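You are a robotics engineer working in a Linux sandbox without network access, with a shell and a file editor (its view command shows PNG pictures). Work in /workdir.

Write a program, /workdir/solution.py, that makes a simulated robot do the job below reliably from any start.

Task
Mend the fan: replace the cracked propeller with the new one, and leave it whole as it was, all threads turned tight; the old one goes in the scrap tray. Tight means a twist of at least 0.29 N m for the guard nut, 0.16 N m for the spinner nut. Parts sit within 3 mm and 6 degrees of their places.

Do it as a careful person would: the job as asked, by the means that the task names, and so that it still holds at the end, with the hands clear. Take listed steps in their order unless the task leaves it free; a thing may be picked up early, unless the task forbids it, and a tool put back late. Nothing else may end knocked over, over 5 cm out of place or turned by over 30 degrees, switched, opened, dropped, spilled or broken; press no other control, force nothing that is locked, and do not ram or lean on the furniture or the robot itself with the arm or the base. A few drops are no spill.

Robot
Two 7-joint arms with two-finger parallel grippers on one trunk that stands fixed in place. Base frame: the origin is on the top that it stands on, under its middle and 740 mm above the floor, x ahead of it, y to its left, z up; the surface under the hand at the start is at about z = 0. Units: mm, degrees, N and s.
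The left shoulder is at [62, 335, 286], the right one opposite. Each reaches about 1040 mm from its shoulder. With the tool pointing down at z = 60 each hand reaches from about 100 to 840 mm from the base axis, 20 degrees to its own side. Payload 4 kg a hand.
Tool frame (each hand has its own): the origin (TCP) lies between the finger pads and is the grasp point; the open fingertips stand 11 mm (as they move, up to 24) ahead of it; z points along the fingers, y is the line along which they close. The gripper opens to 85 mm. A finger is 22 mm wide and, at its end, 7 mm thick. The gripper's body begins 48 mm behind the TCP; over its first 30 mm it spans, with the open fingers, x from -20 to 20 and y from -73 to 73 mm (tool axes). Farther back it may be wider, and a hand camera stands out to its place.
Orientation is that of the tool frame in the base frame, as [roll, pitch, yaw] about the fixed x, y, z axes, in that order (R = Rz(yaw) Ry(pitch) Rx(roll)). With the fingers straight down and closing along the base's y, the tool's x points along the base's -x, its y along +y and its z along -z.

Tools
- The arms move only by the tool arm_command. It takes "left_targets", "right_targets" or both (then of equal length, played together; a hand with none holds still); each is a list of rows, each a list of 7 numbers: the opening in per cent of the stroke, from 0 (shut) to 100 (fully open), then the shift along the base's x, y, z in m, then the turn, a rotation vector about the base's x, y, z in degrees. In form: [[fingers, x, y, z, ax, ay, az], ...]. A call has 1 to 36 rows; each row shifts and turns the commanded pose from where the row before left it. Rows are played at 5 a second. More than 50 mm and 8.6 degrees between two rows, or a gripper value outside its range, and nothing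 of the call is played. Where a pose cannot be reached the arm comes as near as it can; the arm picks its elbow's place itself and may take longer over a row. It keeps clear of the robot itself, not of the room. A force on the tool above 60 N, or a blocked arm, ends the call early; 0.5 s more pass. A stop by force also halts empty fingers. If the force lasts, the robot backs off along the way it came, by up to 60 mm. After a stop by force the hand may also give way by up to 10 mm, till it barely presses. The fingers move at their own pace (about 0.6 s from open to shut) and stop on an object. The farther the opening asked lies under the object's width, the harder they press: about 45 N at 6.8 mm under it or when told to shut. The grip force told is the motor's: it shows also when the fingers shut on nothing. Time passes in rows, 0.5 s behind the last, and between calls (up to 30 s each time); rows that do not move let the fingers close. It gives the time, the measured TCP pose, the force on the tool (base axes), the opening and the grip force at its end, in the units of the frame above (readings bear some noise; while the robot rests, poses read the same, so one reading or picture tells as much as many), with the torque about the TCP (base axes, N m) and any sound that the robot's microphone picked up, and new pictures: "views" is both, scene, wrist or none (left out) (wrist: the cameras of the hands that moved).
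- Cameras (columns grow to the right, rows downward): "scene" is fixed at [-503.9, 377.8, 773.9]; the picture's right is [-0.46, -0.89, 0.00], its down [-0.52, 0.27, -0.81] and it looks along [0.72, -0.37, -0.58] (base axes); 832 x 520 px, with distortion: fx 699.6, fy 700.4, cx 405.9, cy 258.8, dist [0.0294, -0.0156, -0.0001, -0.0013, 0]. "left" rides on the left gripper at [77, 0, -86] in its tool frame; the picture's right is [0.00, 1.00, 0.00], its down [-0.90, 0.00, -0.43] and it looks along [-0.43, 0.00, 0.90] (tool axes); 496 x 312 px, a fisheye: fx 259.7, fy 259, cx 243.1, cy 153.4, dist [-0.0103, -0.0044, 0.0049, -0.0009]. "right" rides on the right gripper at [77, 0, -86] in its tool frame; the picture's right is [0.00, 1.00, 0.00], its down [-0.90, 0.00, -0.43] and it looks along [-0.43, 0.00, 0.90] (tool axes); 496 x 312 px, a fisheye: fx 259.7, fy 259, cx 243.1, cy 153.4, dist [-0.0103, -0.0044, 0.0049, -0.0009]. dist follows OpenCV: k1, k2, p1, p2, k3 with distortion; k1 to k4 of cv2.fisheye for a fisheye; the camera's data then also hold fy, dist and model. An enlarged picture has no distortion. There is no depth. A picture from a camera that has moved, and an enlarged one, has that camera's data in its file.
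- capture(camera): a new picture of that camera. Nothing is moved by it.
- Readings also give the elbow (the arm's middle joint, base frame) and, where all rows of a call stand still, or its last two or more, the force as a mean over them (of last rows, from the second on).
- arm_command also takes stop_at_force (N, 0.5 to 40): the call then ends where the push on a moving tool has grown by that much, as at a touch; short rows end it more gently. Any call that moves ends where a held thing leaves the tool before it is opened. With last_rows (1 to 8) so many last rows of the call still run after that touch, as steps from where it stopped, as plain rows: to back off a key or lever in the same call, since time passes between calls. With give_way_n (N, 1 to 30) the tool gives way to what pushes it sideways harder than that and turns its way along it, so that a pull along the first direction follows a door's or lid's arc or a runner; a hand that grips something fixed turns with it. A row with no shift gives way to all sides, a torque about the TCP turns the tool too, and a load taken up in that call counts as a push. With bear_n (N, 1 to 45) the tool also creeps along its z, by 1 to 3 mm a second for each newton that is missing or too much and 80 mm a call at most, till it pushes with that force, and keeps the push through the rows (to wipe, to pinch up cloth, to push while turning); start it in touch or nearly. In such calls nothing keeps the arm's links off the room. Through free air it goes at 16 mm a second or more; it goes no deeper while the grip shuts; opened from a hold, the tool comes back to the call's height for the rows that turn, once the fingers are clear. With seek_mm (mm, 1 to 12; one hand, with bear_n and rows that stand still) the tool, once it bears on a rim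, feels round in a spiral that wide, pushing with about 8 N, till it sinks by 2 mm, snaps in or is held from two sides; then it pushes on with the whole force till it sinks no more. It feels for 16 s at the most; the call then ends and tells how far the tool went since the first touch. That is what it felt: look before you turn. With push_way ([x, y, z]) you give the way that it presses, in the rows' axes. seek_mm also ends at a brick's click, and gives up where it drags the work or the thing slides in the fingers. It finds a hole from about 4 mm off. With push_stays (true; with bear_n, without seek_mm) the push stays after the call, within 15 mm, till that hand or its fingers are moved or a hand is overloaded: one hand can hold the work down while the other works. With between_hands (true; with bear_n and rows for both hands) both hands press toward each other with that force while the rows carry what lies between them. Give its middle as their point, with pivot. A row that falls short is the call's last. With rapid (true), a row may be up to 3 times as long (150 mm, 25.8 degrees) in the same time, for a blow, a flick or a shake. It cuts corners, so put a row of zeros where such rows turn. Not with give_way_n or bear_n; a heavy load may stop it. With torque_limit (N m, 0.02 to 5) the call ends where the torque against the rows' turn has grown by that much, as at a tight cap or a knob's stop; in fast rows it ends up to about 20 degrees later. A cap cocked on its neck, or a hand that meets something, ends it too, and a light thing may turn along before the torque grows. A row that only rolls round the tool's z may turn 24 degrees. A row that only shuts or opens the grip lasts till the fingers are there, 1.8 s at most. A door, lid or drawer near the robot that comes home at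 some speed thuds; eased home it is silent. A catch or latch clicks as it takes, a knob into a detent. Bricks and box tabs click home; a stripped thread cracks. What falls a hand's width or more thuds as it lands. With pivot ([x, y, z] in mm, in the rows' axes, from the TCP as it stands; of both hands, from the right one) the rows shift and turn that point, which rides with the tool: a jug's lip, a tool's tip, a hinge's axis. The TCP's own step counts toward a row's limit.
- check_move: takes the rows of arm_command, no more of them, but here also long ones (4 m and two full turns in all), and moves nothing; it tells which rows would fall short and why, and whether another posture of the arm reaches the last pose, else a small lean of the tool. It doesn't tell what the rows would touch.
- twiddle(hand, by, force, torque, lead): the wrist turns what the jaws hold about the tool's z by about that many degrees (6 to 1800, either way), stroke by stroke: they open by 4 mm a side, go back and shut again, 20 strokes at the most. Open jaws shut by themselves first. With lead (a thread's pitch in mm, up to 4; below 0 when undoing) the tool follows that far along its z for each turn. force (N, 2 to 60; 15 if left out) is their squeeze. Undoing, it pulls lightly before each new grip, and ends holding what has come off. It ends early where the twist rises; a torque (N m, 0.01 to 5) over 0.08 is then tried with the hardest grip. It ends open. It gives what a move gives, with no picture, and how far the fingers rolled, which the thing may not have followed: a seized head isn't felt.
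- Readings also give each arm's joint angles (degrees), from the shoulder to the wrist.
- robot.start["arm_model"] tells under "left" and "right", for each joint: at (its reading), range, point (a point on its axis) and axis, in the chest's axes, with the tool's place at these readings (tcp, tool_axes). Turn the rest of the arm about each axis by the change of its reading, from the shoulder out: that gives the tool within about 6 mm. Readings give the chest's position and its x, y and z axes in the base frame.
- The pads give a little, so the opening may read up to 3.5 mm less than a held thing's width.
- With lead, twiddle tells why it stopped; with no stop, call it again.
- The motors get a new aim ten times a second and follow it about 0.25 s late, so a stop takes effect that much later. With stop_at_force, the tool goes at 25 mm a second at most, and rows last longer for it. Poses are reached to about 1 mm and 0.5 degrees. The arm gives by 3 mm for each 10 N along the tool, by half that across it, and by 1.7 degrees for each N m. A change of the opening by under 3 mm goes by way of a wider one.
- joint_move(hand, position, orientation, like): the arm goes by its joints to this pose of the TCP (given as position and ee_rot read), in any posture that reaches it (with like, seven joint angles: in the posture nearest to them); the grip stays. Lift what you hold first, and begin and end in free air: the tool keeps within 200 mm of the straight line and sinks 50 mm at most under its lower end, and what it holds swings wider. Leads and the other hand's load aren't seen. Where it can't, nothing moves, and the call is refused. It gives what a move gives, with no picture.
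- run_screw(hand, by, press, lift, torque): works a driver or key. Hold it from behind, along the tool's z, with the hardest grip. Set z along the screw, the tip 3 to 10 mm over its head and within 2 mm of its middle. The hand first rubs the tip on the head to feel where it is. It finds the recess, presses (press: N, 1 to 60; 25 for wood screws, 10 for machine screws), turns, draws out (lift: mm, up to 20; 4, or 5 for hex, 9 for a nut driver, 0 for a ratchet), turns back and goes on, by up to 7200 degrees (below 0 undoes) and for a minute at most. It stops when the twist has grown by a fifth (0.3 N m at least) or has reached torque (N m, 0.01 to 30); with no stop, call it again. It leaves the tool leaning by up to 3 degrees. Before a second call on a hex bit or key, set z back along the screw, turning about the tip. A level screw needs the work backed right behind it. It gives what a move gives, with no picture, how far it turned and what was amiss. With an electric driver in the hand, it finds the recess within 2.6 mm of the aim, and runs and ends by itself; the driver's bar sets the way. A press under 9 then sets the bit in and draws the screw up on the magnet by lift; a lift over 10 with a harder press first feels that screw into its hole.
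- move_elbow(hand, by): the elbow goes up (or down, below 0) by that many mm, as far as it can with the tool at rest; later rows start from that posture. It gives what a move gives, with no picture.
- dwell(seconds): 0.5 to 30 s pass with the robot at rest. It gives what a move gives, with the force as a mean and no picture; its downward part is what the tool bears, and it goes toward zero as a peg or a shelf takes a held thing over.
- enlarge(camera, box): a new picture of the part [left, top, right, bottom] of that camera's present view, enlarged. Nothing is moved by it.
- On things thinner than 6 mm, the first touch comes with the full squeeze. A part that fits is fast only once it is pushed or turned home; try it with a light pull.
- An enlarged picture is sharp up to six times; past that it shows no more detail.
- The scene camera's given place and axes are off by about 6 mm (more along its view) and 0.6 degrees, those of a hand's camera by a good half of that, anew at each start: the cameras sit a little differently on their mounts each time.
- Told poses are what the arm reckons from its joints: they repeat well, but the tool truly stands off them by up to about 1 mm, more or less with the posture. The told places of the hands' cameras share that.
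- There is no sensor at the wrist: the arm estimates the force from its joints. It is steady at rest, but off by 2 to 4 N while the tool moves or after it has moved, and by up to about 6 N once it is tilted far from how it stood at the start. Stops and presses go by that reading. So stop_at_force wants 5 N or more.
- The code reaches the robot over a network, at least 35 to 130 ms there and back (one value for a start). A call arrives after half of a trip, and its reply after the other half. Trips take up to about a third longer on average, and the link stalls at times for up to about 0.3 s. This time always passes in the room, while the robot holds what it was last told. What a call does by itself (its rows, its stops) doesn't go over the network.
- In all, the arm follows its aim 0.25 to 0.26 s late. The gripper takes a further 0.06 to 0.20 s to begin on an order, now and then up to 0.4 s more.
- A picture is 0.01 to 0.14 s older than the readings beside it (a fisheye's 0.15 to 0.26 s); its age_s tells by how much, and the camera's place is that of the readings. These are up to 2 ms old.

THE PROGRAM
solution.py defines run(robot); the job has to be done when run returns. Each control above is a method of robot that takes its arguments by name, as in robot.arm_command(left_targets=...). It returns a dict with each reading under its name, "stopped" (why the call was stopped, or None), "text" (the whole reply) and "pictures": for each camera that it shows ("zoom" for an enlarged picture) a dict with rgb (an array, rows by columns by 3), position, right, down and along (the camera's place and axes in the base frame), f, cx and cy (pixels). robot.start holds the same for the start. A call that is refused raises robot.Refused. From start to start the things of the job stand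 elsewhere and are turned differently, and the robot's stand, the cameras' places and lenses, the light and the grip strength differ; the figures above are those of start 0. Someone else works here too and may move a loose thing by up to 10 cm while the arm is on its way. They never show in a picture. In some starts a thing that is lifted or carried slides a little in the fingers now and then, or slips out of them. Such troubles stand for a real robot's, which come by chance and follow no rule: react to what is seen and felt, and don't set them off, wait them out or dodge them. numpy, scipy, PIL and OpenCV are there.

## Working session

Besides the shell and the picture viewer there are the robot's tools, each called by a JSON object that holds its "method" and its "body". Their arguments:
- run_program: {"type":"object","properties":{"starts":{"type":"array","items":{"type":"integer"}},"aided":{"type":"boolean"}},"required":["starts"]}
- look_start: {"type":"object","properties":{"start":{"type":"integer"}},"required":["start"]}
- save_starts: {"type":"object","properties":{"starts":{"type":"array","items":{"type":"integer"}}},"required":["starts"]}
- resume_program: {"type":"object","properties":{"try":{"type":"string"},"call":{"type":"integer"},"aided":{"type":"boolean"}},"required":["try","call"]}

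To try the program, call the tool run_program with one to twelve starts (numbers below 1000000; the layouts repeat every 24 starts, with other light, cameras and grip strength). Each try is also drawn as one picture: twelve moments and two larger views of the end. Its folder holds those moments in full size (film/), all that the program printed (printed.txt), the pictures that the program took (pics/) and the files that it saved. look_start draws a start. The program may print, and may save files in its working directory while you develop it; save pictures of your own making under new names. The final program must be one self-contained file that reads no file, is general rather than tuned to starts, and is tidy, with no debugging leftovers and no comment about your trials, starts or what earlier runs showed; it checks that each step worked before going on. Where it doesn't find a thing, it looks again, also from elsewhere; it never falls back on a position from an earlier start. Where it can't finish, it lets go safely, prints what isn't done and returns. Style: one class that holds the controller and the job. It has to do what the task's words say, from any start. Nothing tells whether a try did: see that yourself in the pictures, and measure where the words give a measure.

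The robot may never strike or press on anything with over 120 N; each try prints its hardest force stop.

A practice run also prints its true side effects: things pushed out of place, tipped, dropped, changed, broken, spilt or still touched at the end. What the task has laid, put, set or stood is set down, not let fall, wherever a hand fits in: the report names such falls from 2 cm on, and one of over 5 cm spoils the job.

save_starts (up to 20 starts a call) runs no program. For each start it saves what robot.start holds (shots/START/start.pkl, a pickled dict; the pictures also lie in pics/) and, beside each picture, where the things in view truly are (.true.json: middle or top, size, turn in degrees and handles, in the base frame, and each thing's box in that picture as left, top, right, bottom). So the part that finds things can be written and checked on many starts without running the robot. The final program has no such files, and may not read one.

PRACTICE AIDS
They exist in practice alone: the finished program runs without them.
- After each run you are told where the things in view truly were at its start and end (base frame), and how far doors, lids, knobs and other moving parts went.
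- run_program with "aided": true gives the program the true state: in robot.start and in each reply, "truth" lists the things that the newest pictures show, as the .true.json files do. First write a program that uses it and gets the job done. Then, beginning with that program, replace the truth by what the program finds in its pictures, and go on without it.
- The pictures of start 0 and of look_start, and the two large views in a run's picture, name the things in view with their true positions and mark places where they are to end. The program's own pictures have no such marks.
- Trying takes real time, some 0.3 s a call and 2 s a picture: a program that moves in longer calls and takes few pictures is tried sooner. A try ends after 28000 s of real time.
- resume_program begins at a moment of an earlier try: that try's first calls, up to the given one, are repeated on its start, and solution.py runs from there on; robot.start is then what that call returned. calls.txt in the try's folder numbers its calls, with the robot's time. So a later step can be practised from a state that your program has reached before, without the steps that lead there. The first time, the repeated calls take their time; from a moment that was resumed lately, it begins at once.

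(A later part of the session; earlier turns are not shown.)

```bash
cd /workdir && cat p1_vision.py
```

```text
"""Mends the cabin fan: swaps its cracked propeller for the new one and rebuilds it."""
from collections import Counter, namedtuple
from contextlib import suppress
from functools import partial
from itertools import combinations, product
from types import SimpleNamespace

import cv2
import numpy as np
from scipy.ndimage import gaussian_filter1d, maximum_filter
from scipy.optimize import least_squares
from scipy.spatial.transform import Rotation as Rot

# Lengths are in mm and angles in degrees. A profile lists (radius, height) of a round part.
KNOB_RADIUS, KNOB_TOP = 21.0, 167.5
PIN_RADIUS, PIN_TOP = 7.9, 123.0
PIN_CIRCLE = 101.8
NUT_RADIUS = 14.8
BORE_RADIUS = 3.5
TRAY_SIDE = 192.0
FINGER_ROW = 186


def wrap(angle, period=360):
    return (angle + period / 2) % period - period / 2


def heading(v):
    return float(np.degrees(np.arctan2(v[1], v[0])))


def unit(angle):
    return np.array([np.cos(np.radians(angle)), np.sin(np.radians(angle))])


def norm(v):
    return float(np.linalg.norm(v))


def at(xy, z):
    return np.array([xy[0], xy[1], z], float)


def down(yaw, tilt=0.0):
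    """Fingers down with the camera side towards yaw; tilt swings the fingers to that side."""
    return Rot.from_euler('ZXY', [yaw, 180, tilt], degrees=True)


def frame(x, z):
    return Rot.from_matrix(np.column_stack([x, np.cross(z, x), z]))


def project(pic, points):
    """Pixels of base-frame points in a picture; points out of its field land far outside."""
    q = np.asarray(points, float) - pic['position']
    x, y, z = q @ pic['right'], q @ pic['down'], q @ pic['along']
    r = np.hypot(x, y) + 1e-9
    angle = np.arctan2(r, z)
    k = pic.get('dist')
    if pic.get('model') == 'fisheye':
        gain = angle * (1 + sum(c * angle ** (2 * i + 2) for i, c in enumerate(k))) / r
    else:
        gain = 1 / np.maximum(z, 1e-6)
        if k is not None and len(k):
            gain = gain * (1 + k[0] * (r * gain) ** 2 + k[1] * (r * gain) ** 4)
    uv = np.stack([pic['f'] * gain * x + pic['cx'], pic.get('fy', pic['f']) * gain * y + pic['cy']], -1)
    return np.where((angle < (1.1 if pic.get('model') == 'fisheye' else 0.8))[..., None], uv, -1e4)


def white_balance(rgb):
    """Gains that turn a picture's pale parts grey."""
    pixels = rgb.reshape(-1, 3).astype(np.float32)
    top = pixels.max(1)
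    pale = pixels[(top > 90) & (top < 250) & (np.ptp(pixels, axis=1) < 0.25 * top)]
    grey = np.median(pale / pale.mean(1, keepdims=True), axis=0) if len(pale) > 500 else np.ones(3)
    return (1 / grey).astype(np.float32)


def sample(pic, xy, z):
    """Colours that a picture shows at a grid of points on the level z, and which of them it shows."""
    uv = project(pic, np.dstack([xy, np.full(xy.shape[:2], z)])).astype(np.float32)
    rows, columns = pic['rgb'].shape[:2]
    seen = (uv[..., 0] > 1) & (uv[..., 0] < columns - 2) & (uv[..., 1] > 1) & (uv[..., 1] < rows - 2)
    rgb = cv2.remap(pic['rgb'].astype(np.float32), uv[..., 0], uv[..., 1], cv2.INTER_LINEAR)
    return rgb * pic['gains'] * seen[..., None], seen


def grid(centre, half, step):
    offsets = np.arange(-half, half + step / 2, step)
    return np.stack(np.meshgrid(centre[0] + offsets, centre[1] + offsets), -1)


def plan_view(pic, centre, half, z, step):
    """The picture laid on the level z: the cells' colours, and their x and y."""
    xy = grid(centre, half, step)
    return sample(pic, xy, z)[0], xy


def coloured(rgb, colour):
    """Mask of a colour: orange (knob, pins), lemon (new propeller), ochre (old one), warm, red or pale."""
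    r, g, b = rgb[..., 0], rgb[..., 1], rgb[..., 2]
    if colour == 'red':
        return (r - np.maximum(g, b) > 0.3 * r + 6) & (g - b < 0.3 * (r - b))
    if colour == 'pale':
        return (np.ptp(rgb, axis=-1) < 0.16 * rgb.max(-1)) & (g > 70)
    hue = 60 * (g - b) / np.maximum(r - b, 1)
    low, high, purity = {'orange': (28, 50.5, 0.4), 'lemon': (46, 68, 0.5), 'ochre': (34, 60, 0.33),
                         'warm': (28, 68, 0.3)}[colour]
    glare = (r > 232) & (hue < 68)  # it makes all of them yellower
    return (hue > low) & ((hue < high) | glare) & (r - b > purity * r + 6)


def warmth(rgb):
    return rgb[..., 0] - rgb[..., 2]


def blobs(mask, xy, least):
    """The patches of a mask that cover at least so many mm2, as arrays of their cells' x and y."""
    step = xy[0, 1, 0] - xy[0, 0, 0]
    count, labels, stats, _ = cv2.connectedComponentsWithStats(mask.astype(np.uint8))
    return [xy[labels == i] for i in range(1, count) if stats[i, cv2.CC_STAT_AREA] * step ** 2 >= least]


def opened(mask, cells):
    kernel = cv2.getStructuringElement(cv2.MORPH_ELLIPSE, (cells, cells))
    return cv2.morphologyEx(mask.astype(np.uint8), cv2.MORPH_OPEN, kernel) > 0


def ring_mean(image, step, inner, outer, weight=None):
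    """For each cell, the image's mean over a ring round it, if wanted weighted by the bearing."""
    x, y = np.moveaxis(grid((0, 0), step * np.ceil(outer / step), step), -1, 0)
    ring = (np.hypot(x, y) >= inner) & (np.hypot(x, y) <= outer)
    kernel = ring / ring.sum() * (weight(np.arctan2(y, x)) if weight else 1)
    return cv2.filter2D(image.astype(np.float32), -1, kernel.astype(np.float32), borderType=cv2.BORDER_CONSTANT)


def peaks(score, xy, least, apart):
    """Places where a score is the highest for so many cells round, the best first."""
    top = (score >= least) & (score == maximum_filter(score, 2 * apart + 1))
    return xy[top][np.argsort(-score[top])][:12]


def fit_circle(points):
    """Middle, radius and median miss of the circle through 2-D points, ignoring stray ones."""
    mean, keep = points.mean(0), np.ones(len(points), bool)
    p = points - mean
    for _ in range(5):
        a, b, c = np.linalg.lstsq(np.column_stack([2 * p[keep], np.ones(keep.sum())]),
                                  (p[keep] ** 2).sum(1), rcond=None)[0]
        radius = np.sqrt(max(c + a * a + b * b, 0))
        miss = abs(np.linalg.norm(p - (a, b), axis=1) - radius)
        keep = miss <= 2.5 * np.median(miss)
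    return mean + (a, b), radius, np.median(miss)


def trace_rim(pic, middle, radius, z, bearings, shade):
    """Middle of the circle of about that radius along which shade falls off outwards, or None."""
    for play in (0.4, 0.2):
        radii = radius * np.linspace(1 - play, 1 + play, int(200 * play))
        xy = middle + unit(bearings).T[:, None] * radii[:, None]
        rgb, seen = sample(pic, xy, z)
        edge = gaussian_filter1d(shade(rgb), 3, axis=1, order=1, mode='nearest').argmin(1)
        middle, size, miss = fit_circle(xy[np.arange(len(xy)), edge])
    scale = max(radius, 7)
    return middle if seen.all() and abs(size - radius) < 0.17 * scale and miss < 0.035 * scale else None


def nearest(places, near, reach):
    places = [place for place in places if place is not None and norm(place - near) <= reach]
    return min(places, key=lambda place: norm(place - near), default=None)


def find_round(pic, near, reach, radius, z, colour):
    """Axes of the upright round parts of a colour that have their top edge on the level z.

    Only the half of the outline away from the camera is traced: the rest is the part's side.
    """
    step = radius / 8
    rgb, xy = plan_view(pic, near, reach + 2 * radius, z, step)
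    strength = warmth(rgb) * coloured(rgb, colour)
    score = ring_mean(strength, step, 0, radius) - ring_mean(strength, step, 1.4 * radius, 1.9 * radius)
    score /= ring_mean(rgb[..., 0], step, 0, radius) + 40
    found = []
    for guess in peaks(score, xy, 0.35, 12):
        away = heading(guess - pic['position'][:2])
        found.append(trace_rim(pic, guess, radius, z, away + np.arange(-100, 101, 4), warmth))
    return [axis for axis in found if axis is not None and norm(axis - near) <= reach]


def find_knob(pic, near, reach):
    return nearest(find_round(pic, near, reach, KNOB_RADIUS, KNOB_TOP, 'orange'), near, reach)


def find_pins(pic, axis):
    """The pin heads that stand round the fan's axis, whole quarter turns apart."""
    heads = [head for head in find_round(pic, axis, PIN_CIRCLE + 13, PIN_RADIUS, PIN_TOP, 'orange')
             if norm(head - axis) > PIN_CIRCLE - 13]
    return max(([head for head in heads if abs(wrap(heading(head - axis) - heading(first - axis), 90)) < 8]
                for first in heads), key=len, default=[])


def find_bores(pic, near, reach, z, colour):
    """Middles of the dark bores in plain tops of a colour on the level z, the clearest first."""
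    step = 0.5
    rgb, xy = plan_view(pic, near, reach + 10, z, step)
    light = np.log(rgb.mean(2) + 10)
    top = ring_mean(light, step, 5, 9)
    unrest = np.sqrt(np.maximum(ring_mean(light ** 2, step, 5, 9) - top ** 2, 0))
    score = top - ring_mean(light, step, 0, BORE_RADIUS) - 2 * unrest
    score *= ring_mean(coloured(rgb, colour), step, 5, 9) > 0.85

    def darkness(rgb):
        light = np.log(rgb.mean(2) + 10)
        return np.minimum(light[:, -1:] - light, 0.25)

    found = [trace_rim(pic, guess, BORE_RADIUS, z, np.arange(0, 360, 6), darkness)
             for guess in peaks(score, xy, 0.06, 20)]
    return [bore for bore in found if bore is not None and norm(bore - near) <= reach]


def find_lying_pins(pic, near, reach, z):
    """Pins that lie on their sides with their axes on the level z: (tip, direction of the head)."""
    step = max(0.2, reach / 250)
    rgb, xy = plan_view(pic, near, reach + 30, z, step)
    found = []
    for patch in blobs(opened(coloured(rgb, 'orange'), 3), xy, 190):
        offsets = patch - patch.mean(0)
        far = np.linalg.norm(offsets, axis=1)
        way = unit(heading(offsets[far > far.max() - 2.5].mean(0)))
        along, across = offsets @ way, offsets @ (-way[1], way[0])
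        shank = abs(along - along.max() + 5) < 2.5
        if 24 < np.ptp(along) < 36 and 13 < np.ptp(across) < 24 and shank.any() and np.ptp(across[shank]) < 9.5:
            tip = patch.mean(0) + way * along.max()
            if norm(tip - near) <= reach:
                found.append((tip, heading(-way)))
    return found


def find_cap(pic, near, z):
    """Direction of the narrow end of the spinner nut, seen from above, if it lies on its side; else None."""
    rgb, xy = plan_view(pic, near, 26, z, 0.4)
    for patch in blobs(opened(coloured(rgb, 'red'), 5), xy, 300):
        _, sides, turn = cv2.minAreaRect(patch.astype(np.float32))
        if min(sides) < 0.82 * max(sides) < 30:
            turn += 90 * (sides[0] > sides[1])
            along = patch @ unit(turn)
            return turn + 180 * ((along > along.max() - 4).sum() > (along < along.min() + 4).sum())
    return None


def find_lumps(pic, near, reach, z, size, colour):
    """Middles, on the level z, of the patches of a colour that are about so wide, whatever their shape."""
    step = size / 16
    rgb, xy = plan_view(pic, near, reach + 1.5 * size, z, step)
    mask = opened(~opened(~coloured(rgb, colour), 3), 9)
    middles = [patch.mean(0) for patch in blobs(mask, xy, 0.4 * size ** 2) if len(patch) * step ** 2 < 1.9 * size ** 2]
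    return [middle for middle in middles if norm(middle - near) <= reach]


def crossing(rays):
    """The point that lies nearest to lines of sight, each given by two points, and its distance from them."""
    across = [np.eye(3) - np.outer(end - start, end - start) / norm(end - start) ** 2 for start, end in rays]
    point = np.linalg.solve(sum(across), sum(a @ start for a, (start, _) in zip(across, rays)))
    return point, max(norm(a @ (point - start)) for a, (start, _) in zip(across, rays))


def find_lugs(pic, axis, z):
    """Bearing, to a quarter turn, of the dome's four lugs on the level z, or None."""
    bearings = np.arange(0, 360, 0.5)
    xy = axis + unit(bearings).T[:, None] * np.linspace(PIN_CIRCLE - 1, PIN_CIRCLE + 5, 7)[:, None]
    rgb, seen = sample(pic, xy, z)
    light, seen = np.log(rgb.mean(2) + 10).mean(1), seen.all(1)
    contrast = (np.roll(light, 18) + np.roll(light, -18)) / 2 - light
    contrast *= seen & np.roll(seen, 18) & np.roll(seen, -18)
    score = gaussian_filter1d(contrast, 5, mode='wrap').reshape(4, -1).sum(0)
    return bearings[score.argmax()] if score.max() > 1 else None


def quarter_turn(angles):
    """Mean of angles that repeat every 90 degrees."""
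    return heading(sum(unit(4 * a) for a in angles)) / 4


def find_fan(pic):
    """Sightings of a guard's knob with pins round it: (number of pins, axis)."""
    return [(len(find_pins(pic, axis)), axis)
            for axis in find_round(pic, (200, 0), 700, KNOB_RADIUS, KNOB_TOP, 'orange')]


def corrected(pic, fault):
    """The picture with its camera shifted and turned by fault, given in the camera's own axes."""
    axes = np.column_stack([pic['right'], pic['down'], pic['along']])
    turned = axes @ Rot.from_rotvec(fault[3:], degrees=True).as_matrix()
    return {**pic, 'position': pic['position'] + axes @ fault[:3],
            'right': turned[:, 0], 'down': turned[:, 1], 'along': turned[:, 2]}


def calibrate(pics, near):
    """Fits a hand camera's fault and the fan's axis and pin angle to several views of the fan."""
    marks = []
    for pic in pics:
        knob = find_knob(pic, near, 30)
        if knob is not None:
            marks.append((pic, at(knob, KNOB_TOP), None))
            marks += [(pic, at(head, PIN_TOP), heading(head - knob)) for head in find_pins(pic, knob)]
    angles = [angle for _, _, angle in marks if angle is not None]
    if len(angles) < 6 or len(marks) < len(angles) + 3:
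        return None

    def misses(x):
        out = [x[:3] / 12, x[3:6] / 1.2]
        for pic, point, angle in marks:
            true = corrected(pic, x[:6])
            ray = sum(true[a] * ((point - pic['position']) @ pic[a]) for a in ('right', 'down', 'along'))
            hit = (true['position'] + ray * (point[2] - true['position'][2]) / ray[2])[:2]
            if angle is None:
                out.append(2 * (hit - x[6:8]))
            else:
                out.append(hit - x[6:8] - PIN_CIRCLE * unit(angle - wrap(angle - x[8], 90)))
        return np.concatenate(out)

    fit = least_squares(misses, [0] * 6 + [*near, quarter_turn(angles)], loss='soft_l1', f_scale=0.5)
    if np.median(abs(fit.fun)) > 0.8:
        return None
    return fit.x[:6], fit.x[6:8], fit.x[8]


def find_tray(pic, near, reach):
    """Sightings of the red scrap tray: (how whole it shows, middle, direction of a side)."""
    rgb, xy = plan_view(pic, near, reach + 150, 25, 3.0)
    sightings = []
    for patch in blobs(opened(coloured(rgb, 'red'), 3), xy, 9000):
        middle, sides, turn = cv2.minAreaRect(patch.astype(np.float32))
        if max(sides) < 1.3 * TRAY_SIDE:
            sightings.append((1 - max(abs(side / TRAY_SIDE - 1) for side in sides), np.array(middle), turn))
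    return sightings


def find_propellers(pic, near, reach, colour, foot=0.0):
    """Sightings of a propeller: (how well three even blades show, hub, direction of a blade)."""
    step = 2.0
    rgb, xy = plan_view(pic, near, reach + 100, foot + 13, step)
    mask = opened(coloured(rgb, colour), 3)
    cos = ring_mean(mask, step, 28, 70, lambda bearing: np.cos(3 * bearing))
    sin = ring_mean(mask, step, 28, 70, lambda bearing: np.sin(3 * bearing))
    score = np.hypot(cos, sin) / 0.3 * ring_mean(mask, step, 0, 14) - ring_mean(mask, step, 86, 100)
    i = np.unravel_index(score.argmax(), score.shape)
    return [(float(score[i]), xy[i], heading((cos[i], sin[i])) / 3)] if score[i] > 0.4 else []


def bare_table(pic, xy):
    """The cells that a hand camera's picture shows as one stretch of bare table under it.

    The table's edge may fade against a wall, so long straight edges are drawn on past their ends.
    """
    light = cv2.GaussianBlur(np.log(pic['rgb'].mean(2, dtype=np.float32) + 8), (0, 0), 1.3)
    slope = np.hypot(cv2.Sobel(light, cv2.CV_32F, 1, 0), cv2.Sobel(light, cv2.CV_32F, 0, 1)) / 8
    plain = (slope < 0.018) & coloured(pic['rgb'] * pic['gains'], 'pale')
    plain[FINGER_ROW:] = False
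    bare = opened(sample({**pic, 'rgb': np.dstack([plain] * 3), 'gains': 1}, xy, 0)[0][..., 0] > 0.9, 9)
    bare = bare.astype(np.uint8)
    outline = cv2.dilate(bare, np.ones((5, 5), np.uint8)) - bare
    lines = cv2.HoughLinesP(outline, 1, np.pi / 360, 44, minLineLength=48, maxLineGap=2)
    for first, last in np.reshape([] if lines is None else lines, (-1, 2, 2)):
        more = np.round((last - first) * 50 / norm(last - first)).astype(int)
        cv2.line(bare, (first - more).tolist(), (last + more).tolist(), 0, 2)
    labels = cv2.connectedComponents(bare)[1]
    under = labels[(bare > 0) & (np.linalg.norm(xy - pic['position'][:2], axis=2) < 220)]
    return labels == np.bincount(under).argmax() if len(under) else np.zeros(bare.shape, bool)
```

```bash
cd /workdir && sed -n 1,420p p2_job.py
```

```text
HANDS = ('left', 'right')
OTHER = {'left': 'right', 'right': 'left'}
SIDE = {'left': 1, 'right': -1}
BASE = {hand: np.array([60.0, 330.0 * SIDE[hand]]) for hand in HANDS}
SHOULDER_Z, UPPER_ARM, FOREARM, WRIST, FINGERTIP = 286.0, 421.0, 314.0, 309.5, 23.3
UP = np.array([0.0, 0.0, 1.0])
BITE = np.array([0.0, 0.0, 20.0])  # the point between the fingertips, in the tool frame
CAMERA = np.array([77.0, 0.0, -86.0])
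TALL = 275.0  # nothing that stands on the table is higher
# Balls round the fingers, hand, camera and wrist: x, y, z in the tool frame, and radius.
HAND_BALLS = np.array([(x, side * y, z, radius) for side in (1, -1) for x, y, z, radius in (
    (0, 20, 9, 12), (0, 24, -15, 13), (0, 45, -50, 22), (0, 48, -88, 24), (80, 25, -95, 28), (-22, 15, -105, 28),
    (0, 0, -125, 50), (0, 0, -210, 56), (0, 0, -300, 56))], float)
# Obstacles are upright drums: x, y, radius, bottom and top. These are the robot's own mast and posts.
POSTS = [(0, 0, 25, 0, 2000), (0, 0, 70, 0, 100), *((*xy, 60, 0, 480) for xy in BASE.values())]
TABLE = grid((0, 0), 1000, 5.0)
WORK_AREA = 720.0  # what looks like bare table farther than this from the fan is not trusted

# width: between the pads; gap: the opening on the way; bite: where the fingertips hold it, over its
# foot; seat: the foot's height in the fan; entry: how far over the seat it begins to go on; play: how
# far over the seat it may seem to end; mark: height of the bore or edge that is looked for; top: its
# whole height; radius: the room that it needs.
Part = namedtuple('Part', 'width gap bite seat entry play mark top radius')
PARTS = {'dome': Part(41.2, 62, 54.7, 103.7, 20, 2.5, 63.8, 64, 112),
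         'nut': Part(29.2, 46, 7.5, 125, 11, 8.5, 12, 19, 16),
         'washer': Part(21.8, 36, 4.3, 120, 16, 7, 5, 5, 12),
         'propeller': Part(30.5, 48, 21.5, 94, 42, 8, 26, 26, 80),
         'guard nut': Part(48, 64, 4.5, 73, 0, 0, 12, 12, 24),
         'pin': Part(15.4, 28, 20, 97, 14, 0, 26, 28, 12)}
PINS = ['pin 1', 'pin 2', 'pin 3', 'pin 4']
WHOLE_FAN = ['new propeller', 'washer', 'spinner nut', 'dome', *PINS]
COLOURS = {'old propeller': 'ochre', 'new propeller': 'lemon'}
SHANK_WIDTH = 5.6
LYING_PIN = np.array([2.0, 0.0, 23.8])  # the table under its tip, in the frame of the tool that takes its shank
MEETING = np.array([380.0, 0.0, 350.0])  # where one hand passes it to the other
TRAY_FLOOR = 4.0
THREADS = {'guard nut': (1.5, 0.37), 'spinner nut': (1.0, 0.23)}  # pitch and the torque to reach
TILTS = (0, -20, -35, 45)  # of the tool, for getting at a stray part
CRAMPED = -50  # the least merit of a stance that may be tried
TRIES, MOST_STEPS = 10, 120


def kind(name):
    return name if name in PARTS else next(word for word in name.split() if word in PARTS)


def part(name):
    return PARTS[kind(name)]


def yaw_of(rotation):
    return heading(rotation.apply((0, 1, 0))) + 90


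def leans_low(position, rotation):
    return rotation.apply(UP)[2] > -0.9 and position[2] < 290


def upright_over(position, rotation):
    return at(position, max(position[2], 200)), down(yaw_of(rotation))


def reaches(hand, position, rotation):
    """Whether an arm with its elbow up can hold the tool there, with the wrist bent down but not too far."""
    wrist = position - rotation.apply((0, 0, WRIST)) - at(BASE[hand], SHOULDER_Z)
    span = norm(wrist)
    if not 249 < span < 724:
        return False
    slope = np.arcsin(wrist[2] / span) - np.arccos((FOREARM ** 2 + span ** 2 - UPPER_ARM ** 2) / (2 * FOREARM * span))
    fingers = rotation.apply(UP)
    along, under = (at(np.cos(angle) * unit(heading(wrist)), np.sin(angle)) @ fingers
                    for angle in (slope, slope - np.pi / 2))
    return along > unit(114)[0] and under > 0


class FanMender:
    """Takes the fan apart, swaps the propeller and builds the fan up again.

    Each step is chosen from what is known of the parts. One that does not come off raises
    RuntimeError, after which the next step is chosen afresh.
    """

    def __init__(self, robot):
        self.robot = robot
        self.readings = dict(robot.start)
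        pictures = robot.start['pictures']
        self.gains = {camera: white_balance(pic['rgb']) for camera, pic in pictures.items()}
        self.first = {hand: (pictures[hand], *self.pose(hand)) for hand in HANDS}
        self.fault = {camera: np.zeros(6) for camera in pictures}
        self.aim = {hand: self.pose(hand) for hand in HANDS}
        self.gap = dict.fromkeys(HANDS, 85.0)
        self.load = dict.fromkeys(HANDS)
        self.resting = dict.fromkeys(HANDS, False)
        self.heard = ''
        self.views = []
        self.fan = self.main = self.bare = self.room = self.bounds = None
        self.axis, self.lugs = {}, {}  # the fan's axis and its pins' bearing, as each arm reckons them
        self.seats = {}  # where a hand felt a part as it took it out of the fan
        self.bias = {}  # how far off a hand's camera saw a part that the hand had just set down
        self.built = ['old propeller', *WHOLE_FAN[1:]]  # what is on the fan, from the bottom up
        self.where = {}  # last known places of the other things
        self.turn = {}  # and their bearings
        self.astray = set()  # parts that are not known to stand upright in the open
        self.buried = set()  # those of them that may lie in the guard, under the propeller
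        self.last_found = {}  # where a search for a part ended
        self.tight = set()
        self.scrapped = self.inspected = False
        self.doing, self.setbacks = '', Counter()  # the step in hand, and how often each one has failed

    # Readings and pictures

    def call(self, control, **arguments):
        reply = getattr(self.robot, control)(**arguments)
        self.readings.update({key: value for key, value in reply.items() if key.startswith(HANDS)})
        self.heard += ' '.join(line for line in reply['text'].splitlines() if line.startswith('heard'))
        return reply

    def pose(self, hand):
        return (np.array(self.readings[hand + '_position'], float),
                Rot.from_euler('xyz', self.readings[hand + '_ee_rot'], degrees=True))

    def width(self, hand):
        return self.readings[hand + '_gripper_width']

    def look(self, camera, point=None, half=None):
        """A picture; with a point, a hand camera's enlarged one of so many mm round that point."""
        if point is None:
            pic = self.call('capture', camera=camera)['pictures'][camera]
        else:
            lens, position, rotation = self.first[camera]
            now, turned = self.pose(camera)
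            seen_first = position + (rotation * turned.inv()).apply(point - now)
            size = np.array(lens['rgb'].shape[1::-1])
            span = np.clip(lens['f'] * half / norm(seen_first - lens['position']), 42, size[1] / 2 - 1)
            middle = np.clip(project(corrected(lens, self.fault[camera]), seen_first), span, size - span)
            box = [int(edge) for edge in (*(middle - span), *(middle + span))]
            pic = self.call('enlarge', camera=camera, box=box)['pictures']['zoom']
        return corrected({**pic, 'gains': self.gains[camera]}, self.fault[camera])

    # Motion

    def follow(self, hand, poses, **options):
        """Plays the tool through the poses; False if a touch ended the move."""
        rows, (position, rotation) = [], self.aim[hand]
        for ahead, turned in poses:
            rows.append([self.gap[hand] / 0.85, *((ahead - position) / 1000).tolist(),
                         *(turned * rotation.inv()).as_rotvec(degrees=True).tolist()])
            position, rotation = ahead, turned
        self.resting[hand] = False
        for first in range(0, len(rows), 36):
            reply = self.call('arm_command', **{hand + '_targets': rows[first:first + 36]}, **options)
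            self.aim[hand] = poses[:first + 36][-1]
            short = 'out of reach' in reply['text']
            missed = short and norm(self.pose(hand)[0] - self.aim[hand][0]) > 8
            if short or reply['stopped'] or 'bear_n' in options:
                self.aim[hand] = self.pose(hand)
            self.check_load(hand)
            if missed and 'would meet' in reply['text'] and not options:
                self.sidestep(hand)
            if missed or (reply['stopped'] and not options):
                raise RuntimeError(f'the {hand} arm did not get through')
            if reply['stopped']:
                return False
        return True

    def move(self, hand, position, rotation=None, step=40, **options):
        """Goes straight to a pose."""
        start, facing = self.aim[hand]
        turn = np.zeros(3) if rotation is None else (facing.inv() * rotation).as_rotvec(degrees=True)
        count = int(max(norm(position - start) / step, norm(turn) / 8)) + 1
        shares = [*np.arange(1, count + 1) / count, 1]
        return self.follow(hand, [(start + share * (position - start),
                                   facing * Rot.from_rotvec(share * turn, degrees=True))
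                                  for share in shares], **options)

    def sidestep(self, hand):
        """Edges away from the robot's mast or other arm, which has held the hand up."""
        position = self.aim[hand][0]
        post = min(np.zeros(2), BASE[OTHER[hand]], key=lambda xy: norm(xy - position[:2]))
        self.move(hand, position + at(20 * unit(heading(position[:2] - post)), 0), stop_at_force=8)

    def settle(self, hand, position, rotation):
        """Goes to a pose and steers out most of what the measured pose then lacks of it."""
        if norm(position - self.aim[hand][0]) > 2:
            self.move(hand, position, rotation, step=20)
        for slack in (0.7, 1.0):
            now, facing = self.pose(hand)
            shift, turn = position - now, (rotation * facing.inv()).as_rotvec(degrees=True)
            if norm(shift) > slack or norm(turn) > slack:
                self.move(hand, self.aim[hand][0] + 0.7 * shift,
                          Rot.from_rotvec(0.7 * turn, degrees=True) * self.aim[hand][1])

    def grip(self, hand, gap):
        self.gap[hand] = gap
        self.follow(hand, [self.aim[hand]] * 2)

    def route(self, hand, position, rotation, step=46):
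        """Poses that lead round the robot's posts to a pose, turning the wrist the way it has room for."""
        start, facing = self.aim[hand]
        ends = [(heading(p[:2] - BASE[hand]), norm(p[:2] - BASE[hand]), p[2]) for p in (start, position)]
        change = np.subtract(ends[1], ends[0])
        twist = -SIDE[hand] * self.readings[hand + '_joint angles'][6]
        spin = change[0] + wrap(yaw_of(rotation) - ends[1][0]) - twist
        spin += wrap(yaw_of(rotation) - yaw_of(facing) - spin)
        rest = ((Rot.from_euler('z', spin, degrees=True) * facing).inv() * rotation).as_rotvec(degrees=True)

        def place(share):
            bearing, radius, z = ends[0] + share * change
            chord = unit(min(abs(change[0]), 120) / 2)[0] / unit(min(abs(change[0]), 120) * (share - 0.5))[0]
            xy = BASE[hand] + max(chord * radius, min(radius, 280)) * unit(bearing)
            for post, berth in ((np.array([-60, 0]), 270), (BASE[OTHER[hand]], 210)):
                berth = min((1 - share) * norm(start[:2] - post) + share * norm(position[:2] - post), berth)
                xy = post + (xy - post) * max(berth / norm(xy - post), 1)
            return at(xy, z)

        shares = np.linspace(0, 1, 61)
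        path = np.array([place(share) for share in shares])
        effort = np.maximum(np.linalg.norm(np.diff(path, axis=0), axis=1) / step, (abs(spin) + norm(rest) + 1) / 480)
        effort = np.append(0, np.cumsum(effort))
        stops = np.interp(np.linspace(0, effort[-1], int(effort[-1]) + 2), effort, shares)
        return [(np.array([np.interp(share, shares, axis) for axis in path.T]),
                 Rot.from_euler('z', share * spin, degrees=True) * facing * Rot.from_rotvec(share * rest, degrees=True))
                for share in [*stops[1:], 1]]

    def swing(self, hand, position, rotation):
        self.follow(hand, self.route(hand, position, rotation))

    def cruise(self, hand):
        """The height at which a hand and its load pass over everything."""
        load = self.load[hand]
        return TALL + 15 + max(FINGERTIP + 10, load.foot[2] + load.sag if load else 0)

    def straighten(self, hand):
        """Brings a tool that leans far, low over the table, up and upright."""
        if leans_low(*self.aim[hand]):
            self.move(hand, *upright_over(*self.aim[hand]))

    def rise(self, hand):
        self.straighten(hand)
        position = self.aim[hand][0]
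        if position[2] < self.cruise(hand) - 3:
            self.move(hand, at(position, self.cruise(hand)))

    def fly(self, hand, position, rotation):
        """Takes the tool over the things on the way to a pose in free air, no higher than it has to."""
        if leans_low(position, rotation):
            self.fly(hand, *upright_over(position, rotation))
            self.move(hand, position, rotation)
            return
        self.rest(OTHER[hand])
        self.straighten(hand)
        poses = [self.aim[hand], *self.route(hand, at(position, self.aim[hand][0][2]), rotation, 30)]
        floor = maximum_filter([self.floor(hand, *pose) for pose in poses], 3, mode='nearest')
        floor = np.maximum(floor, min(poses[0][0][2], position[2]))
        floor[0], floor[-1] = max(floor[0], poses[0][0][2]), max(floor[-1], position[2])
        rows = np.arange(len(poses))
        heights = (floor - 35 * abs(rows - rows[:, None])).max(1)
        if heights[0] > poses[0][0][2] + 1:
            self.move(hand, at(poses[0][0], heights[0]))
        self.follow(hand, [(at(place, z), turned) for (place, turned), z in zip(poses[1:], heights[1:])])
        if heights[-1] > position[2] + 1:
            self.move(hand, position)

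    def rest(self, hand):
        """Brings an arm up and to its own side, out of the other one's way."""
        if self.resting[hand]:
            return
        crowded = self.fan is not None and norm(self.fan - BASE[hand]) < 320
        bearing = 30 * SIDE[hand] * crowded
        position, rotation = at(BASE[hand] + 280 * unit(bearing), 430), down(bearing)
        self.rise(hand)
        self.swing(hand, position, rotation)
        if abs(self.readings[hand + '_joint angles'][2]) > 35 and not self.load[hand]:
            with suppress(self.robot.Refused):  # then the elbow stays where it has drifted to
                self.call('joint_move', hand=hand, position=position.tolist(),
                          orientation=rotation.as_euler('xyz', degrees=True).tolist(),
                          like=[-bearing, -4.5, 0, 88.4, 0, 96, 0])
            self.aim[hand] = self.pose(hand)
        self.resting[hand] = True

    def advance(self, hand, way, distance, force=6):
        """Moves the tool gently along a way or till it touches; returns how far short it ended.

        The force reading is rough, so an early touch counts only when a second try gets no farther.
        """
        goal, short = self.pose(hand)[0] + distance * way, distance
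        for _ in range(4):
            free = self.move(hand, self.aim[hand][0] + short * way, step=5, stop_at_force=force)
            before, short = short, (goal - self.pose(hand)[0]) @ way
            if free or short < 4.5 or short > before - 0.7:
                break
        return short

    def lower(self, hand, z, force=6):
        return self.advance(hand, -UP, self.pose(hand)[0][2] - z, force)

    # Room for the hands

    def distance_from(self, taken):
        return cv2.distanceTransform((~taken).astype(np.uint8), cv2.DIST_L2, 5) * 5

    def near(self, xy, radius):
        return np.linalg.norm(TABLE - xy, axis=2) < radius

    def map_table(self):
        """Notes how far the table reaches, and how far each cell lies from what is neither bare nor a known thing."""
        self.bare &= self.near(self.fan, WORK_AREA)
        known = self.near(self.fan, 165) | self.near((0, 0), 140)
        for xy in (*BASE.values(), *self.where.values()):
            known |= self.near(xy, 150)
        self.room = self.distance_from(opened(~(self.bare | known), 3))
        self.bounds = TABLE[self.bare | known].min(0), TABLE[self.bare | known].max(0)

    def room_at(self, points):
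        columns, rows = np.round((points[:, :2] - TABLE[0, 0]) / 5).astype(int).clip(0, len(TABLE) - 1).T
        return self.room[rows, columns]

    def drums(self):
        """The fan as it is built now and the things that stand about, as obstacles."""
        top = [(84, 0, 144), (24, 0, 169)] if 'dome' in self.built else [(16, 0, 146)]
        drums = [(*self.fan, *drum) for drum in ((78, 0, 90), (111, 88, 126), *top)]
        held = [load.name for load in self.load.values() if load]
        for name, xy in self.where.items():
            if name == 'tray':
                drums += [(*xy + 94 * unit(side) + along * unit(side + 90), 4, 0, 31)
                          for side in self.turn[name] + np.arange(0, 360, 90) for along in np.linspace(-94, 94, 20)]
            elif name not in held:
                drums.append((*xy, part(name).radius, 0, part(name).top + 4))
        return np.array(drums)

    def floor(self, hand, position, rotation):
        """The lowest height at which the tool and its load may pass that place."""
        load = self.load[hand]
        offsets, radii = rotation.apply(HAND_BALLS[:, :3]), HAND_BALLS[:, 3]
        undersides, margin = offsets[:, 2] - radii, 45
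        if load:
            offsets, radii = np.vstack([offsets, rotation.apply(load.foot)]), np.append(radii, part(load.name).radius)
            undersides, margin = np.append(undersides, offsets[-1, 2] - load.sag), 15
        points, drums = position + offsets, self.drums()
        over = np.linalg.norm(points[:, None, :2] - drums[:, :2], axis=2) < drums[:, 2] + radii[:, None] + margin
        tops = np.maximum((over * drums[:, 4]).max(1), TALL * (self.room_at(points) < radii + 35))
        wrist = rotation.apply((0, 0, -WRIST))
        folded = SHOULDER_Z - wrist[2] + np.sqrt(max(260 ** 2 - norm((position + wrist)[:2] - BASE[hand]) ** 2, 0))
        return max((np.maximum(tops, 15) + margin - undersides).max(), folded * (folded > SHOULDER_Z - wrist[2]),
                   300 * (wrist[2] < 0.9 * WRIST))  # lower down, a leaning tool may flip the wrist over

    def clearance(self, position, rotation):
        """The least gap between the hand and anything but what lies between its fingertips."""
        balls, bite = position + rotation.apply(HAND_BALLS[:, :3]), position + rotation.apply(BITE)
        drums = np.array(POSTS + [drum for drum in self.drums()
                                  if norm(bite[:2] - drum[:2]) > drum[2] or not drum[3] - 12 < bite[2] < drum[4] + 5])
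        beside = np.linalg.norm(balls[:, None, :2] - drums[:, :2], axis=2) - drums[:, 2]
        beyond = np.maximum(balls[:, 2:] - drums[:, 4], drums[:, 3] - balls[:, 2:])
        gaps = np.where((beside > 0) & (beyond > 0), np.hypot(beside, beyond), np.maximum(beside, beyond)).min(1)
        gaps = np.minimum(gaps, np.maximum(self.room_at(balls), balls[:, 2] - TALL))
        gaps = np.minimum(gaps, np.where(HAND_BALLS[:, 2] < -40, balls[:, 2], np.inf))
        wrist = balls[HAND_BALLS[:, 1] == 0, :2]  # walls may rise beyond the table, so it keeps well inside
        return min((gaps - HAND_BALLS[:, 3]).min(), np.minimum(wrist - self.bounds[0], self.bounds[1] - wrist).min() - 80)

    def stance(self, hand, point, offset=BITE, tilt=0, yaws=None):
        """Merit and rotation of the best way to bring a point of the tool to a point of the room."""
        bearing = heading(point[:2] - BASE[hand])
        best = (-np.inf, None)
        for yaw in bearing + np.arange(-120, 121, 15) if yaws is None else yaws:
            rotation = down(yaw, tilt)
            position = point - rotation.apply(offset)
            drawn_back = position - rotation.apply(110 * UP) + 40 * UP
            twist = abs(wrap(yaw - bearing))
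            if twist < 150 and abs(bearing) < 135 and all(reaches(hand, p, rotation) for p in (position, drawn_back)):
                gap = min(self.clearance(position - rotation.apply(back * UP), rotation)
                          for back in np.arange(0, 2.4 * abs(tilt) + 1, 50))
                best = max(best, (min(gap, 30, 3 * gap) - twist / 12, rotation), key=lambda option: option[0])
        return best

    def free_spot(self, hand, name, near, tilt=0, rough=False):
        """Merit and place of the best patch of bare table for a part: handy, not far and with a margin.

        A part that is held roughly may tip or roll, and gets a wider margin.
        """
        taken = ~self.bare | self.near(self.fan, 125)
        for other, xy in self.where.items():
            if other != name:
                taken |= self.near(xy, 150 if other == 'tray' else part(other).radius)
        room = np.minimum(self.distance_from(taken) - part(name).radius, self.room - 65)
        handy = (room > 5) & (TABLE[..., 0] > 110)
        for user in {hand, self.main if name in PINS and not rough else hand}:
            handy &= self.near(BASE[user], 640) & ~self.near(BASE[user], 265) & ~self.near(BASE[OTHER[user]], 190)
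        far = np.linalg.norm(TABLE - near, axis=2)
        merit = np.where(handy, np.minimum(room, 130) - far / 25 if rough else np.minimum(room, 45) - far / 7, -np.inf)
        for _ in range(40):
            best = np.unravel_index(merit.argmax(), merit.shape)
            if merit[best] > -np.inf and self.stance(hand, at(TABLE[best], part(name).bite), tilt=tilt)[0] > 0:
                return merit[best], TABLE[best]
            merit[self.near(TABLE[best], 40)] = -np.inf
        return -np.inf, None

    # Looking round

    def survey(self):
        """Finds the fan and the bare table."""
        for hand in HANDS:
            self.rest(hand)
        self.views = [self.look('scene')]
        self.bare = np.zeros(TABLE.shape[:2], bool)
        tries = self.setbacks[self.doing]
        for hand in HANDS:
            for tilt in (16, -12):
                self.move(hand, self.aim[hand][0], down(-SIDE[hand] * 20 * tries, tilt))
                self.views.append(self.look(hand))
                self.bare |= bare_table(self.views[-1], TABLE)
        sightings = [sighting for view in self.views for sighting in find_fan(view)]
        if not sightings:
            raise RuntimeError('the fan is not in sight')
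        votes = [[axis for pins, axis in sightings if norm(axis - first) < 35 for _ in range(1 + pins)]
                 for _, first in sightings]
        self.fan = np.median(max(votes, key=len), axis=0)
        self.main = max(HANDS, key=lambda hand: norm(self.fan - BASE[hand]))
        self.map_table()
```

```bash
cd /workdir && sed -n 420,760p p2_job.py
```

```text
        self.map_table()

    def gauge(self, hand):
        """Looks at the fan from three sides, which places it and trues the hand's camera."""
        bearing = heading(self.fan - BASE[hand]) + 7 * self.setbacks[self.doing]
        self.gap[hand] = 85
        self.fly(hand, at(self.fan, 330), down(bearing))
        pics = [self.look(hand)]
        axis = find_knob(pics[0], self.fan, 60)
        if axis is None:
            raise RuntimeError('the knob of the guard is not in sight')
        self.views.append(pics[0])
        self.bare |= bare_table(pics[0], TABLE)
        self.move(hand, at(axis, 225))
        for side in (-1, 1):
            rotation = self.stance(hand, at(axis, 205), yaws=bearing + side * np.array([50, 65, 80]))[1]
            self.swing(hand, at(axis, 225), rotation)
            pics.append(self.look(hand))
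        fit = calibrate(pics, axis)
        if fit is None:
            raise RuntimeError('the views of the fan do not agree')
        self.fault[hand], self.axis[hand], self.lugs[hand] = fit
        self.fan = self.axis[hand]

    def find_loose_things(self):
        for name in ('tray', 'new propeller'):
            found = [xy for view in self.views for xy in self.sightings(view, name, np.array((200, 0)), 750)]
            self.where[name] = (min(found, key=lambda xy: sum(norm(xy - other) for other in found))
                                if found else self.search(name, self.fan))
        self.map_table()

    def lookouts(self, first):
        """A place, and then the rest of the table: (hand, place, two poses from which it can look at that)."""
        places = [self.fan + 170 * unit(bearing) for bearing in range(-150, 151, 60)]
        places += [BASE[hand] + radius * unit(bearing * SIDE[hand]) for hand in HANDS
                   for radius, bearing in ((220, 0), (430, 0), (440, -40), (240, 65), (420, 35), (200, -100))]
        offsets = [np.zeros(2), *(radius * unit(bearing) for radius in (55, 110, 170) for bearing in range(0, 360, 60))]
        for xy in [first, *sorted(places, key=lambda xy: norm(xy - first))]:
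            posts = []
            for hand, offset in product(HANDS, offsets):
                outwards = xy + offset - BASE[hand]
                merit, rotation = self.stance(hand, at(xy + offset, 200), yaws=heading(outwards) + np.arange(-90, 91, 45))
                if merit > -8 and norm(outwards) > 180:
                    posts.append((min(merit, 10) - norm(offset) / 8 - abs(norm(outwards) - 400) / 20, hand,
                                  (at(xy + offset, 330), down(yaw_of(rotation), 6))))
            for (_, hand, pose), (_, same, second) in combinations(sorted(posts, key=lambda post: -post[0]), 2):
                if hand == same and norm(pose[0] - second[0] + pose[1].apply(CAMERA) - second[1].apply(CAMERA)) > 130:
                    yield hand, xy, (pose, second)
                    break

    def look_out(self, hand, pose):
        """Takes an empty hand to a pose high over the table; False if it does not get there."""
        self.gap[hand] = 85
        try:
            if abs(self.readings[hand + '_joint angles'][2]) > 70:
                self.rest(hand)
            self.rise(hand)
            self.fly(hand, *pose)
        except RuntimeError:
            return False
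        return True

    def sightings(self, pic, name, near, reach, level=0):
        """Places at which a picture shows a thing upright on a level, the nearest first."""
        z = level + (0 if name == 'tray' else part(name).mark)
        if name == 'tray':
            trays = {turn: xy for quality, xy, turn in find_tray(pic, near, reach) if quality > 0.88}
            found, self.turn[name] = trays.values(), next(iter(trays), self.turn.get(name))
        elif name in COLOURS and reach > 50:
            found = [xy for quality, xy, _ in find_propellers(pic, near, reach, COLOURS[name], level) if quality > 0.6]
        elif name in (*COLOURS, 'washer'):
            found = find_bores(pic, near, reach, z, 'pale' if name == 'washer' else 'warm')
        elif name == 'dome':
            found = find_round(pic, near, reach, KNOB_RADIUS, z, 'orange')
        elif name == 'spinner nut':
            found = find_round(pic, near, reach, NUT_RADIUS, z, 'red')
        else:
            others = [xy for other, xy in self.where.items() if other != name and other in PINS]
            found = [xy for xy in find_round(pic, near, reach, PIN_RADIUS, z, 'orange')
                     if nearest(others, xy, 10) is None]
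        return sorted((xy for xy in found if norm(xy - near) <= reach), key=lambda xy: norm(xy - near))

    def search(self, name, first):
        """Place of the tray or of a propeller that lies flat."""
        for hand, xy, poses in self.lookouts(first):
            if self.look_out(hand, poses[0]):
                for found in self.sightings(self.look(hand, at(xy, 0), 300), name, xy, 350):
                    return found
        raise RuntimeError(f'the {name} is not in sight')

    def find_closely(self, hand, name, xy, level=0, reach=25):
        """Axis of the upright part that stands under the hand, or None."""
        pic = self.look(hand, at(xy, level + part(name).mark), 45)
        return next(iter(self.sightings(pic, name, xy, reach, level)), None)

    # Holding things

    def check_load(self, hand):
        load = self.load[hand]
        if load and self.width(hand) < 2:
            self.release(hand)
            self.astray.add(load.name)
            self.grip(hand, load.gap)
            raise RuntimeError(f'the {load.name} slipped from the fingers')

    def lose(self, name, xy):
        """Notes that a part is not on the fan as it should be."""
        self.built.remove(name)
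        self.where[name] = xy
        self.astray.add(name)

    def close_on(self, hand, name, foot, width, tilt=0):
        """Shuts the fingers on a part whose foot is at that point, and notes how it is held.

        With no width to expect, the part is taken anyhow and may hang lower than its foot.
        """
        gap = self.gap[hand]
        with suppress(RuntimeError):  # a part that shifts between the pads ends the call; the width tells the rest
            self.grip(hand, 0)
        if not (width - 3 < self.width(hand) < width + 5 if width else self.width(hand) > 4):
            self.grip(hand, gap)
            raise RuntimeError(f'the fingers did not shut on the {name}')
        position, rotation = self.pose(hand)
        self.load[hand] = SimpleNamespace(
            name=name, gap=gap, tilt=tilt, roll=0, sag=0 if width else 10 + part(name).radius / 2,
            turn=self.turn.get(name, 0) - yaw_of(rotation), foot=rotation.inv().apply(foot - position) * (1, 0, 1))

    def foot(self, hand):
        position, rotation = self.pose(hand)
        return position + rotation.apply(self.load[hand].foot)

    def release(self, hand):
        """Notes where the load is left."""
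        load = self.load[hand]
        self.where[load.name] = self.foot(hand)[:2]
        self.turn[load.name] = yaw_of(self.pose(hand)[1]) + load.turn
        self.load[hand] = None

    def let_go(self, hand):
        """Opens the fingers and draws them back."""
        gap = self.load[hand].gap
        self.release(hand)
        self.grip(hand, gap)
        position, rotation = self.aim[hand]
        self.move(hand, position - rotation.apply((0, 0, 45)), step=15)

    def reach_for(self, hand, name, foot, rotation, tilt=0):
        """Comes down on an upright part from just above it and takes hold."""
        size = part(name)
        position = foot + (size.bite + abs(tilt) / 8) * UP - rotation.apply(BITE)
        self.settle(hand, position + (size.top - size.bite + 14) * UP, rotation)
        if self.lower(hand, position[2]) > 2.5:
            raise RuntimeError(f'the fingers met something above the {name}')
        self.settle(hand, position, rotation)
        self.close_on(hand, name, foot, size.width, tilt)

    def lift(self, hand, by):
        self.move(hand, self.aim[hand][0] + by * UP, step=5)

    def choose(self, name, places, hands=HANDS, tilts=(0, -8, -15, -22)):
        """The hand and the tilt of the tool that serve best for an upright part at all the places."""
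        options = []
        for hand in hands:
            for tilt in tilts:
                merits = [self.stance(hand, foot + part(name).bite * UP, tilt=tilt)[0] for foot in places]
                far = max(norm(foot[:2] - BASE[hand]) for foot in places)
                felt = (hand, name) in self.seats
                if min(merits) > CRAMPED:
                    options.append((min(merits) - 2 * abs(tilt) - far / 10 + 40 * felt, hand, tilt))
        if not options:
            raise RuntimeError(f'no hand can reach the {name}')
        return max(options)[1:]

    def pick_up(self, name, goal, hands=HANDS, tilts=(0, -8, -15, -22)):
        """Picks an upright part off the table for a goal; returns the hand that has it."""
        size, xy = part(name), self.where[name]
        self.astray.add(name)
        hand, tilt = self.choose(name, [at(xy, 0), goal], hands, tilts)
        rotation = self.stance(hand, at(xy, size.bite), tilt=tilt)[1]
        self.gap[hand] = size.gap
        self.fly(hand, at(xy, size.bite + 45) - rotation.apply(BITE), rotation)
        seen = self.find_closely(hand, name, xy)
        if seen is not None and norm(seen - xy) > 4:
            self.move(hand, self.aim[hand][0] + at(seen - xy, 0))
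            xy = self.where[name] = seen
            seen = self.find_closely(hand, name, xy)
        if seen is None or norm(seen - xy) > 4:
            raise RuntimeError(f'the {name} does not stand where it did')
        foot = at(seen, 0) + rotation.apply(self.bias.get((hand, name), np.zeros(3)))
        self.reach_for(hand, name, foot, rotation, tilt)
        self.astray.remove(name)
        self.lift(hand, 12)
        return hand

    def put_down(self, hand, spot=None, level=0):
        """Sets the load down at a place, or else on a free patch of the table."""
        load = self.load[hand]
        if spot is None:
            spot = self.free_spot(hand, load.name, self.foot(hand)[:2], load.tilt, load.sag > 0)[1]
        rotation = None if spot is None else self.stance(hand, at(spot, level), load.foot, load.tilt)[1]
        if rotation is None:
            load.tilt = 0
            raise RuntimeError(f'there is no place for the {load.name}')
        rotation = rotation * Rot.from_euler('x', load.roll, degrees=True)
        position = at(spot, level) - rotation.apply(load.foot)
        self.fly(hand, position + ((45 if level else 22) + load.sag) * UP, rotation)
        self.move(hand, self.aim[hand][0] + at(position - self.pose(hand)[0], 0))
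        if self.lower(hand, position[2] - 8 - load.sag, 12 if load.sag else 6) > 20 + 2 * load.sag:
            self.bare &= ~self.near(spot, part(load.name).radius + 30)
            raise RuntimeError(f'something is in the way of the {load.name}')
        self.let_go(hand)
        foot = self.where[load.name]
        seen = None if load.sag else self.find_closely(hand, load.name, foot, level)
        if seen is None:
            self.astray.add(load.name)
        elif norm(seen - foot) < 3:
            self.bias[hand, load.name] = rotation.inv().apply(at(foot - seen, 0))

    def abandon(self, hand):
        """Lets go of the load where it is, once it bears on whatever lies under it."""
        self.lower(hand, 15, 10)
        self.let_go(hand)

    def fit(self, hand, foot, rotation):
        """Lowers the load into its seat, feeling for the way in if it lands on a rim."""
        load = self.load[hand]
        size, snaps = part(load.name), load.name in PINS
        force, beyond = (18, 12) if snaps else (6, 3)
        position = foot - rotation.apply(load.foot)
        above = position + (size.entry + 8) * UP

        def pushed_home():
            short = self.lower(hand, position[2] - beyond, force) - beyond
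            return 'snap' in self.heard if snaps else short < size.play

        self.fly(hand, above, rotation)
        for _ in range(3):
            self.settle(hand, above, rotation)
            self.heard = ''
            if pushed_home():
                return
            self.follow(hand, [self.aim[hand]] * 2, bear_n=force + 4, seek_mm=6)
            if pushed_home():
                return
        self.settle(hand, above, rotation)
        raise RuntimeError(f'the {load.name} does not go into its place')

    # Taking the fan apart

    def pin_place(self, name):
        reckoned = self.axis[self.main] + PIN_CIRCLE * unit(self.lugs[self.main] + 90 * PINS.index(name))
        return self.seats.get((self.main, name), reckoned)

    def pin_stance(self, name):
        """Place of a pin in the fan, and the tool's rotation and tilt there: the fingers shut along the rim."""
        hand, xy = self.main, self.pin_place(name)
        bearing = self.lugs[hand] + 90 * PINS.index(name)
        options = [(*self.stance(hand, at(xy, 117), BITE, tilt, (bearing, bearing + 180)), tilt)
                   for tilt in (0, -12, 12)]
        merit, rotation, tilt = max(options, key=lambda option: min(option[0], -8) - abs(option[2]) / 4)
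        if rotation is None:
            raise RuntimeError(f'the {hand} hand cannot reach the hole of {name}')
        return xy, rotation, tilt

    def take_hold(self, name, hand, tilt=0):
        """Grips a part that sits in the fan."""
        size = part(name)
        if name in PINS:
            xy, rotation, tilt = self.pin_stance(name)
        else:
            xy = self.axis[hand]
            rotation = self.stance(hand, at(xy, size.seat + size.bite), tilt=tilt)[1]
        self.gap[hand] = size.gap
        self.fly(hand, at(xy, max(size.seat + size.top, 130) + 25) - rotation.apply(BITE), rotation)
        if name in PINS:
            seen = self.find_closely(hand, name, xy, size.seat, 8)
            xy = xy if seen is None else seen
        try:
            self.reach_for(hand, name, at(xy, size.seat), rotation, tilt)
        except RuntimeError:
            if name in self.built and self.setbacks[self.doing] % 2:
                self.lose(name, xy)
            raise
        self.seats.setdefault((hand, name), self.foot(hand)[:2])

    def twiddle(self, hand, name, **arguments):
        """Turns the nut between the fingers; returns why that stopped, if it did."""
        self.load[hand] = None
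        reply = self.call('twiddle', hand=hand, force=30, **arguments)
        self.aim[hand], self.gap[hand] = self.pose(hand), min(self.width(hand), 85)
        if name in self.built and self.width(hand) < part(name).width - 4:
            self.lose(name, self.fan)
            raise RuntimeError(f'the {name} is no longer between the fingers')
        return reply['stopped'] or ''

    def unscrew(self, hand, name):
        """Turns the nut till it comes off. The turning also tells where the axis truly is."""
        load, (position, rotation), felt = self.load[hand], self.pose(hand), []
        for turns in range(2, 20, 2):
            stop = self.twiddle(hand, name, by=-720, lead=-THREADS[name][0])
            felt.append(self.pose(hand)[0][:2])
            self.axis[hand] = self.seats[hand, name] = np.mean(felt, axis=0)
            if 'come off' in stop:
                self.gap[hand], self.load[hand] = 0, load
                load.foot[0] = 0
                return
            self.swing(hand, at(self.axis[hand], position[2] + min(turns, 5) - 1), rotation)
        raise RuntimeError(f'the {name} does not come off')

    def take_off(self, name):
        """Takes the topmost part off the fan and sets it down; the cracked propeller goes in the tray."""
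        hand, tilt, size = self.main, 0, part(name)
        if name == 'old propeller':
            self.where['tray'] = self.search('tray', self.where['tray'])
            hand, tilt = self.choose(name, [at(self.fan, size.seat), at(self.where['tray'], TRAY_FLOOR)])
        elif size.radius > 50:
            hand = max(HANDS, key=lambda hand: self.free_spot(hand, name, self.fan)[0])
            hand, tilt = self.choose(name, [at(self.fan, size.seat)], [hand])
            self.turn[name] = self.lugs[hand]
        self.take_hold(name, hand, tilt)
        if name in THREADS:
            self.tight.discard(name)
            self.unscrew(hand, name)
        self.built = [other for other in self.built if other != name]
        self.astray.discard(name)
        self.lift(hand, size.entry + 8)
        if name == 'old propeller':
            self.put_down(hand, self.where['tray'], TRAY_FLOOR)
        else:
            self.put_down(hand)

    def scrap(self):
        """Makes sure that the cracked propeller lies in the tray."""
        name = 'old propeller'
        self.where['tray'] = self.search('tray', self.where['tray'])
        self.where[name] = self.search(name, self.where[name])
        self.scrapped = norm(self.where[name] - self.where['tray']) < 30
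        if not self.scrapped:
            self.put_down(self.pick_up(name, at(self.where['tray'], TRAY_FLOOR)), self.where['tray'], TRAY_FLOOR)

    # Building it up
```

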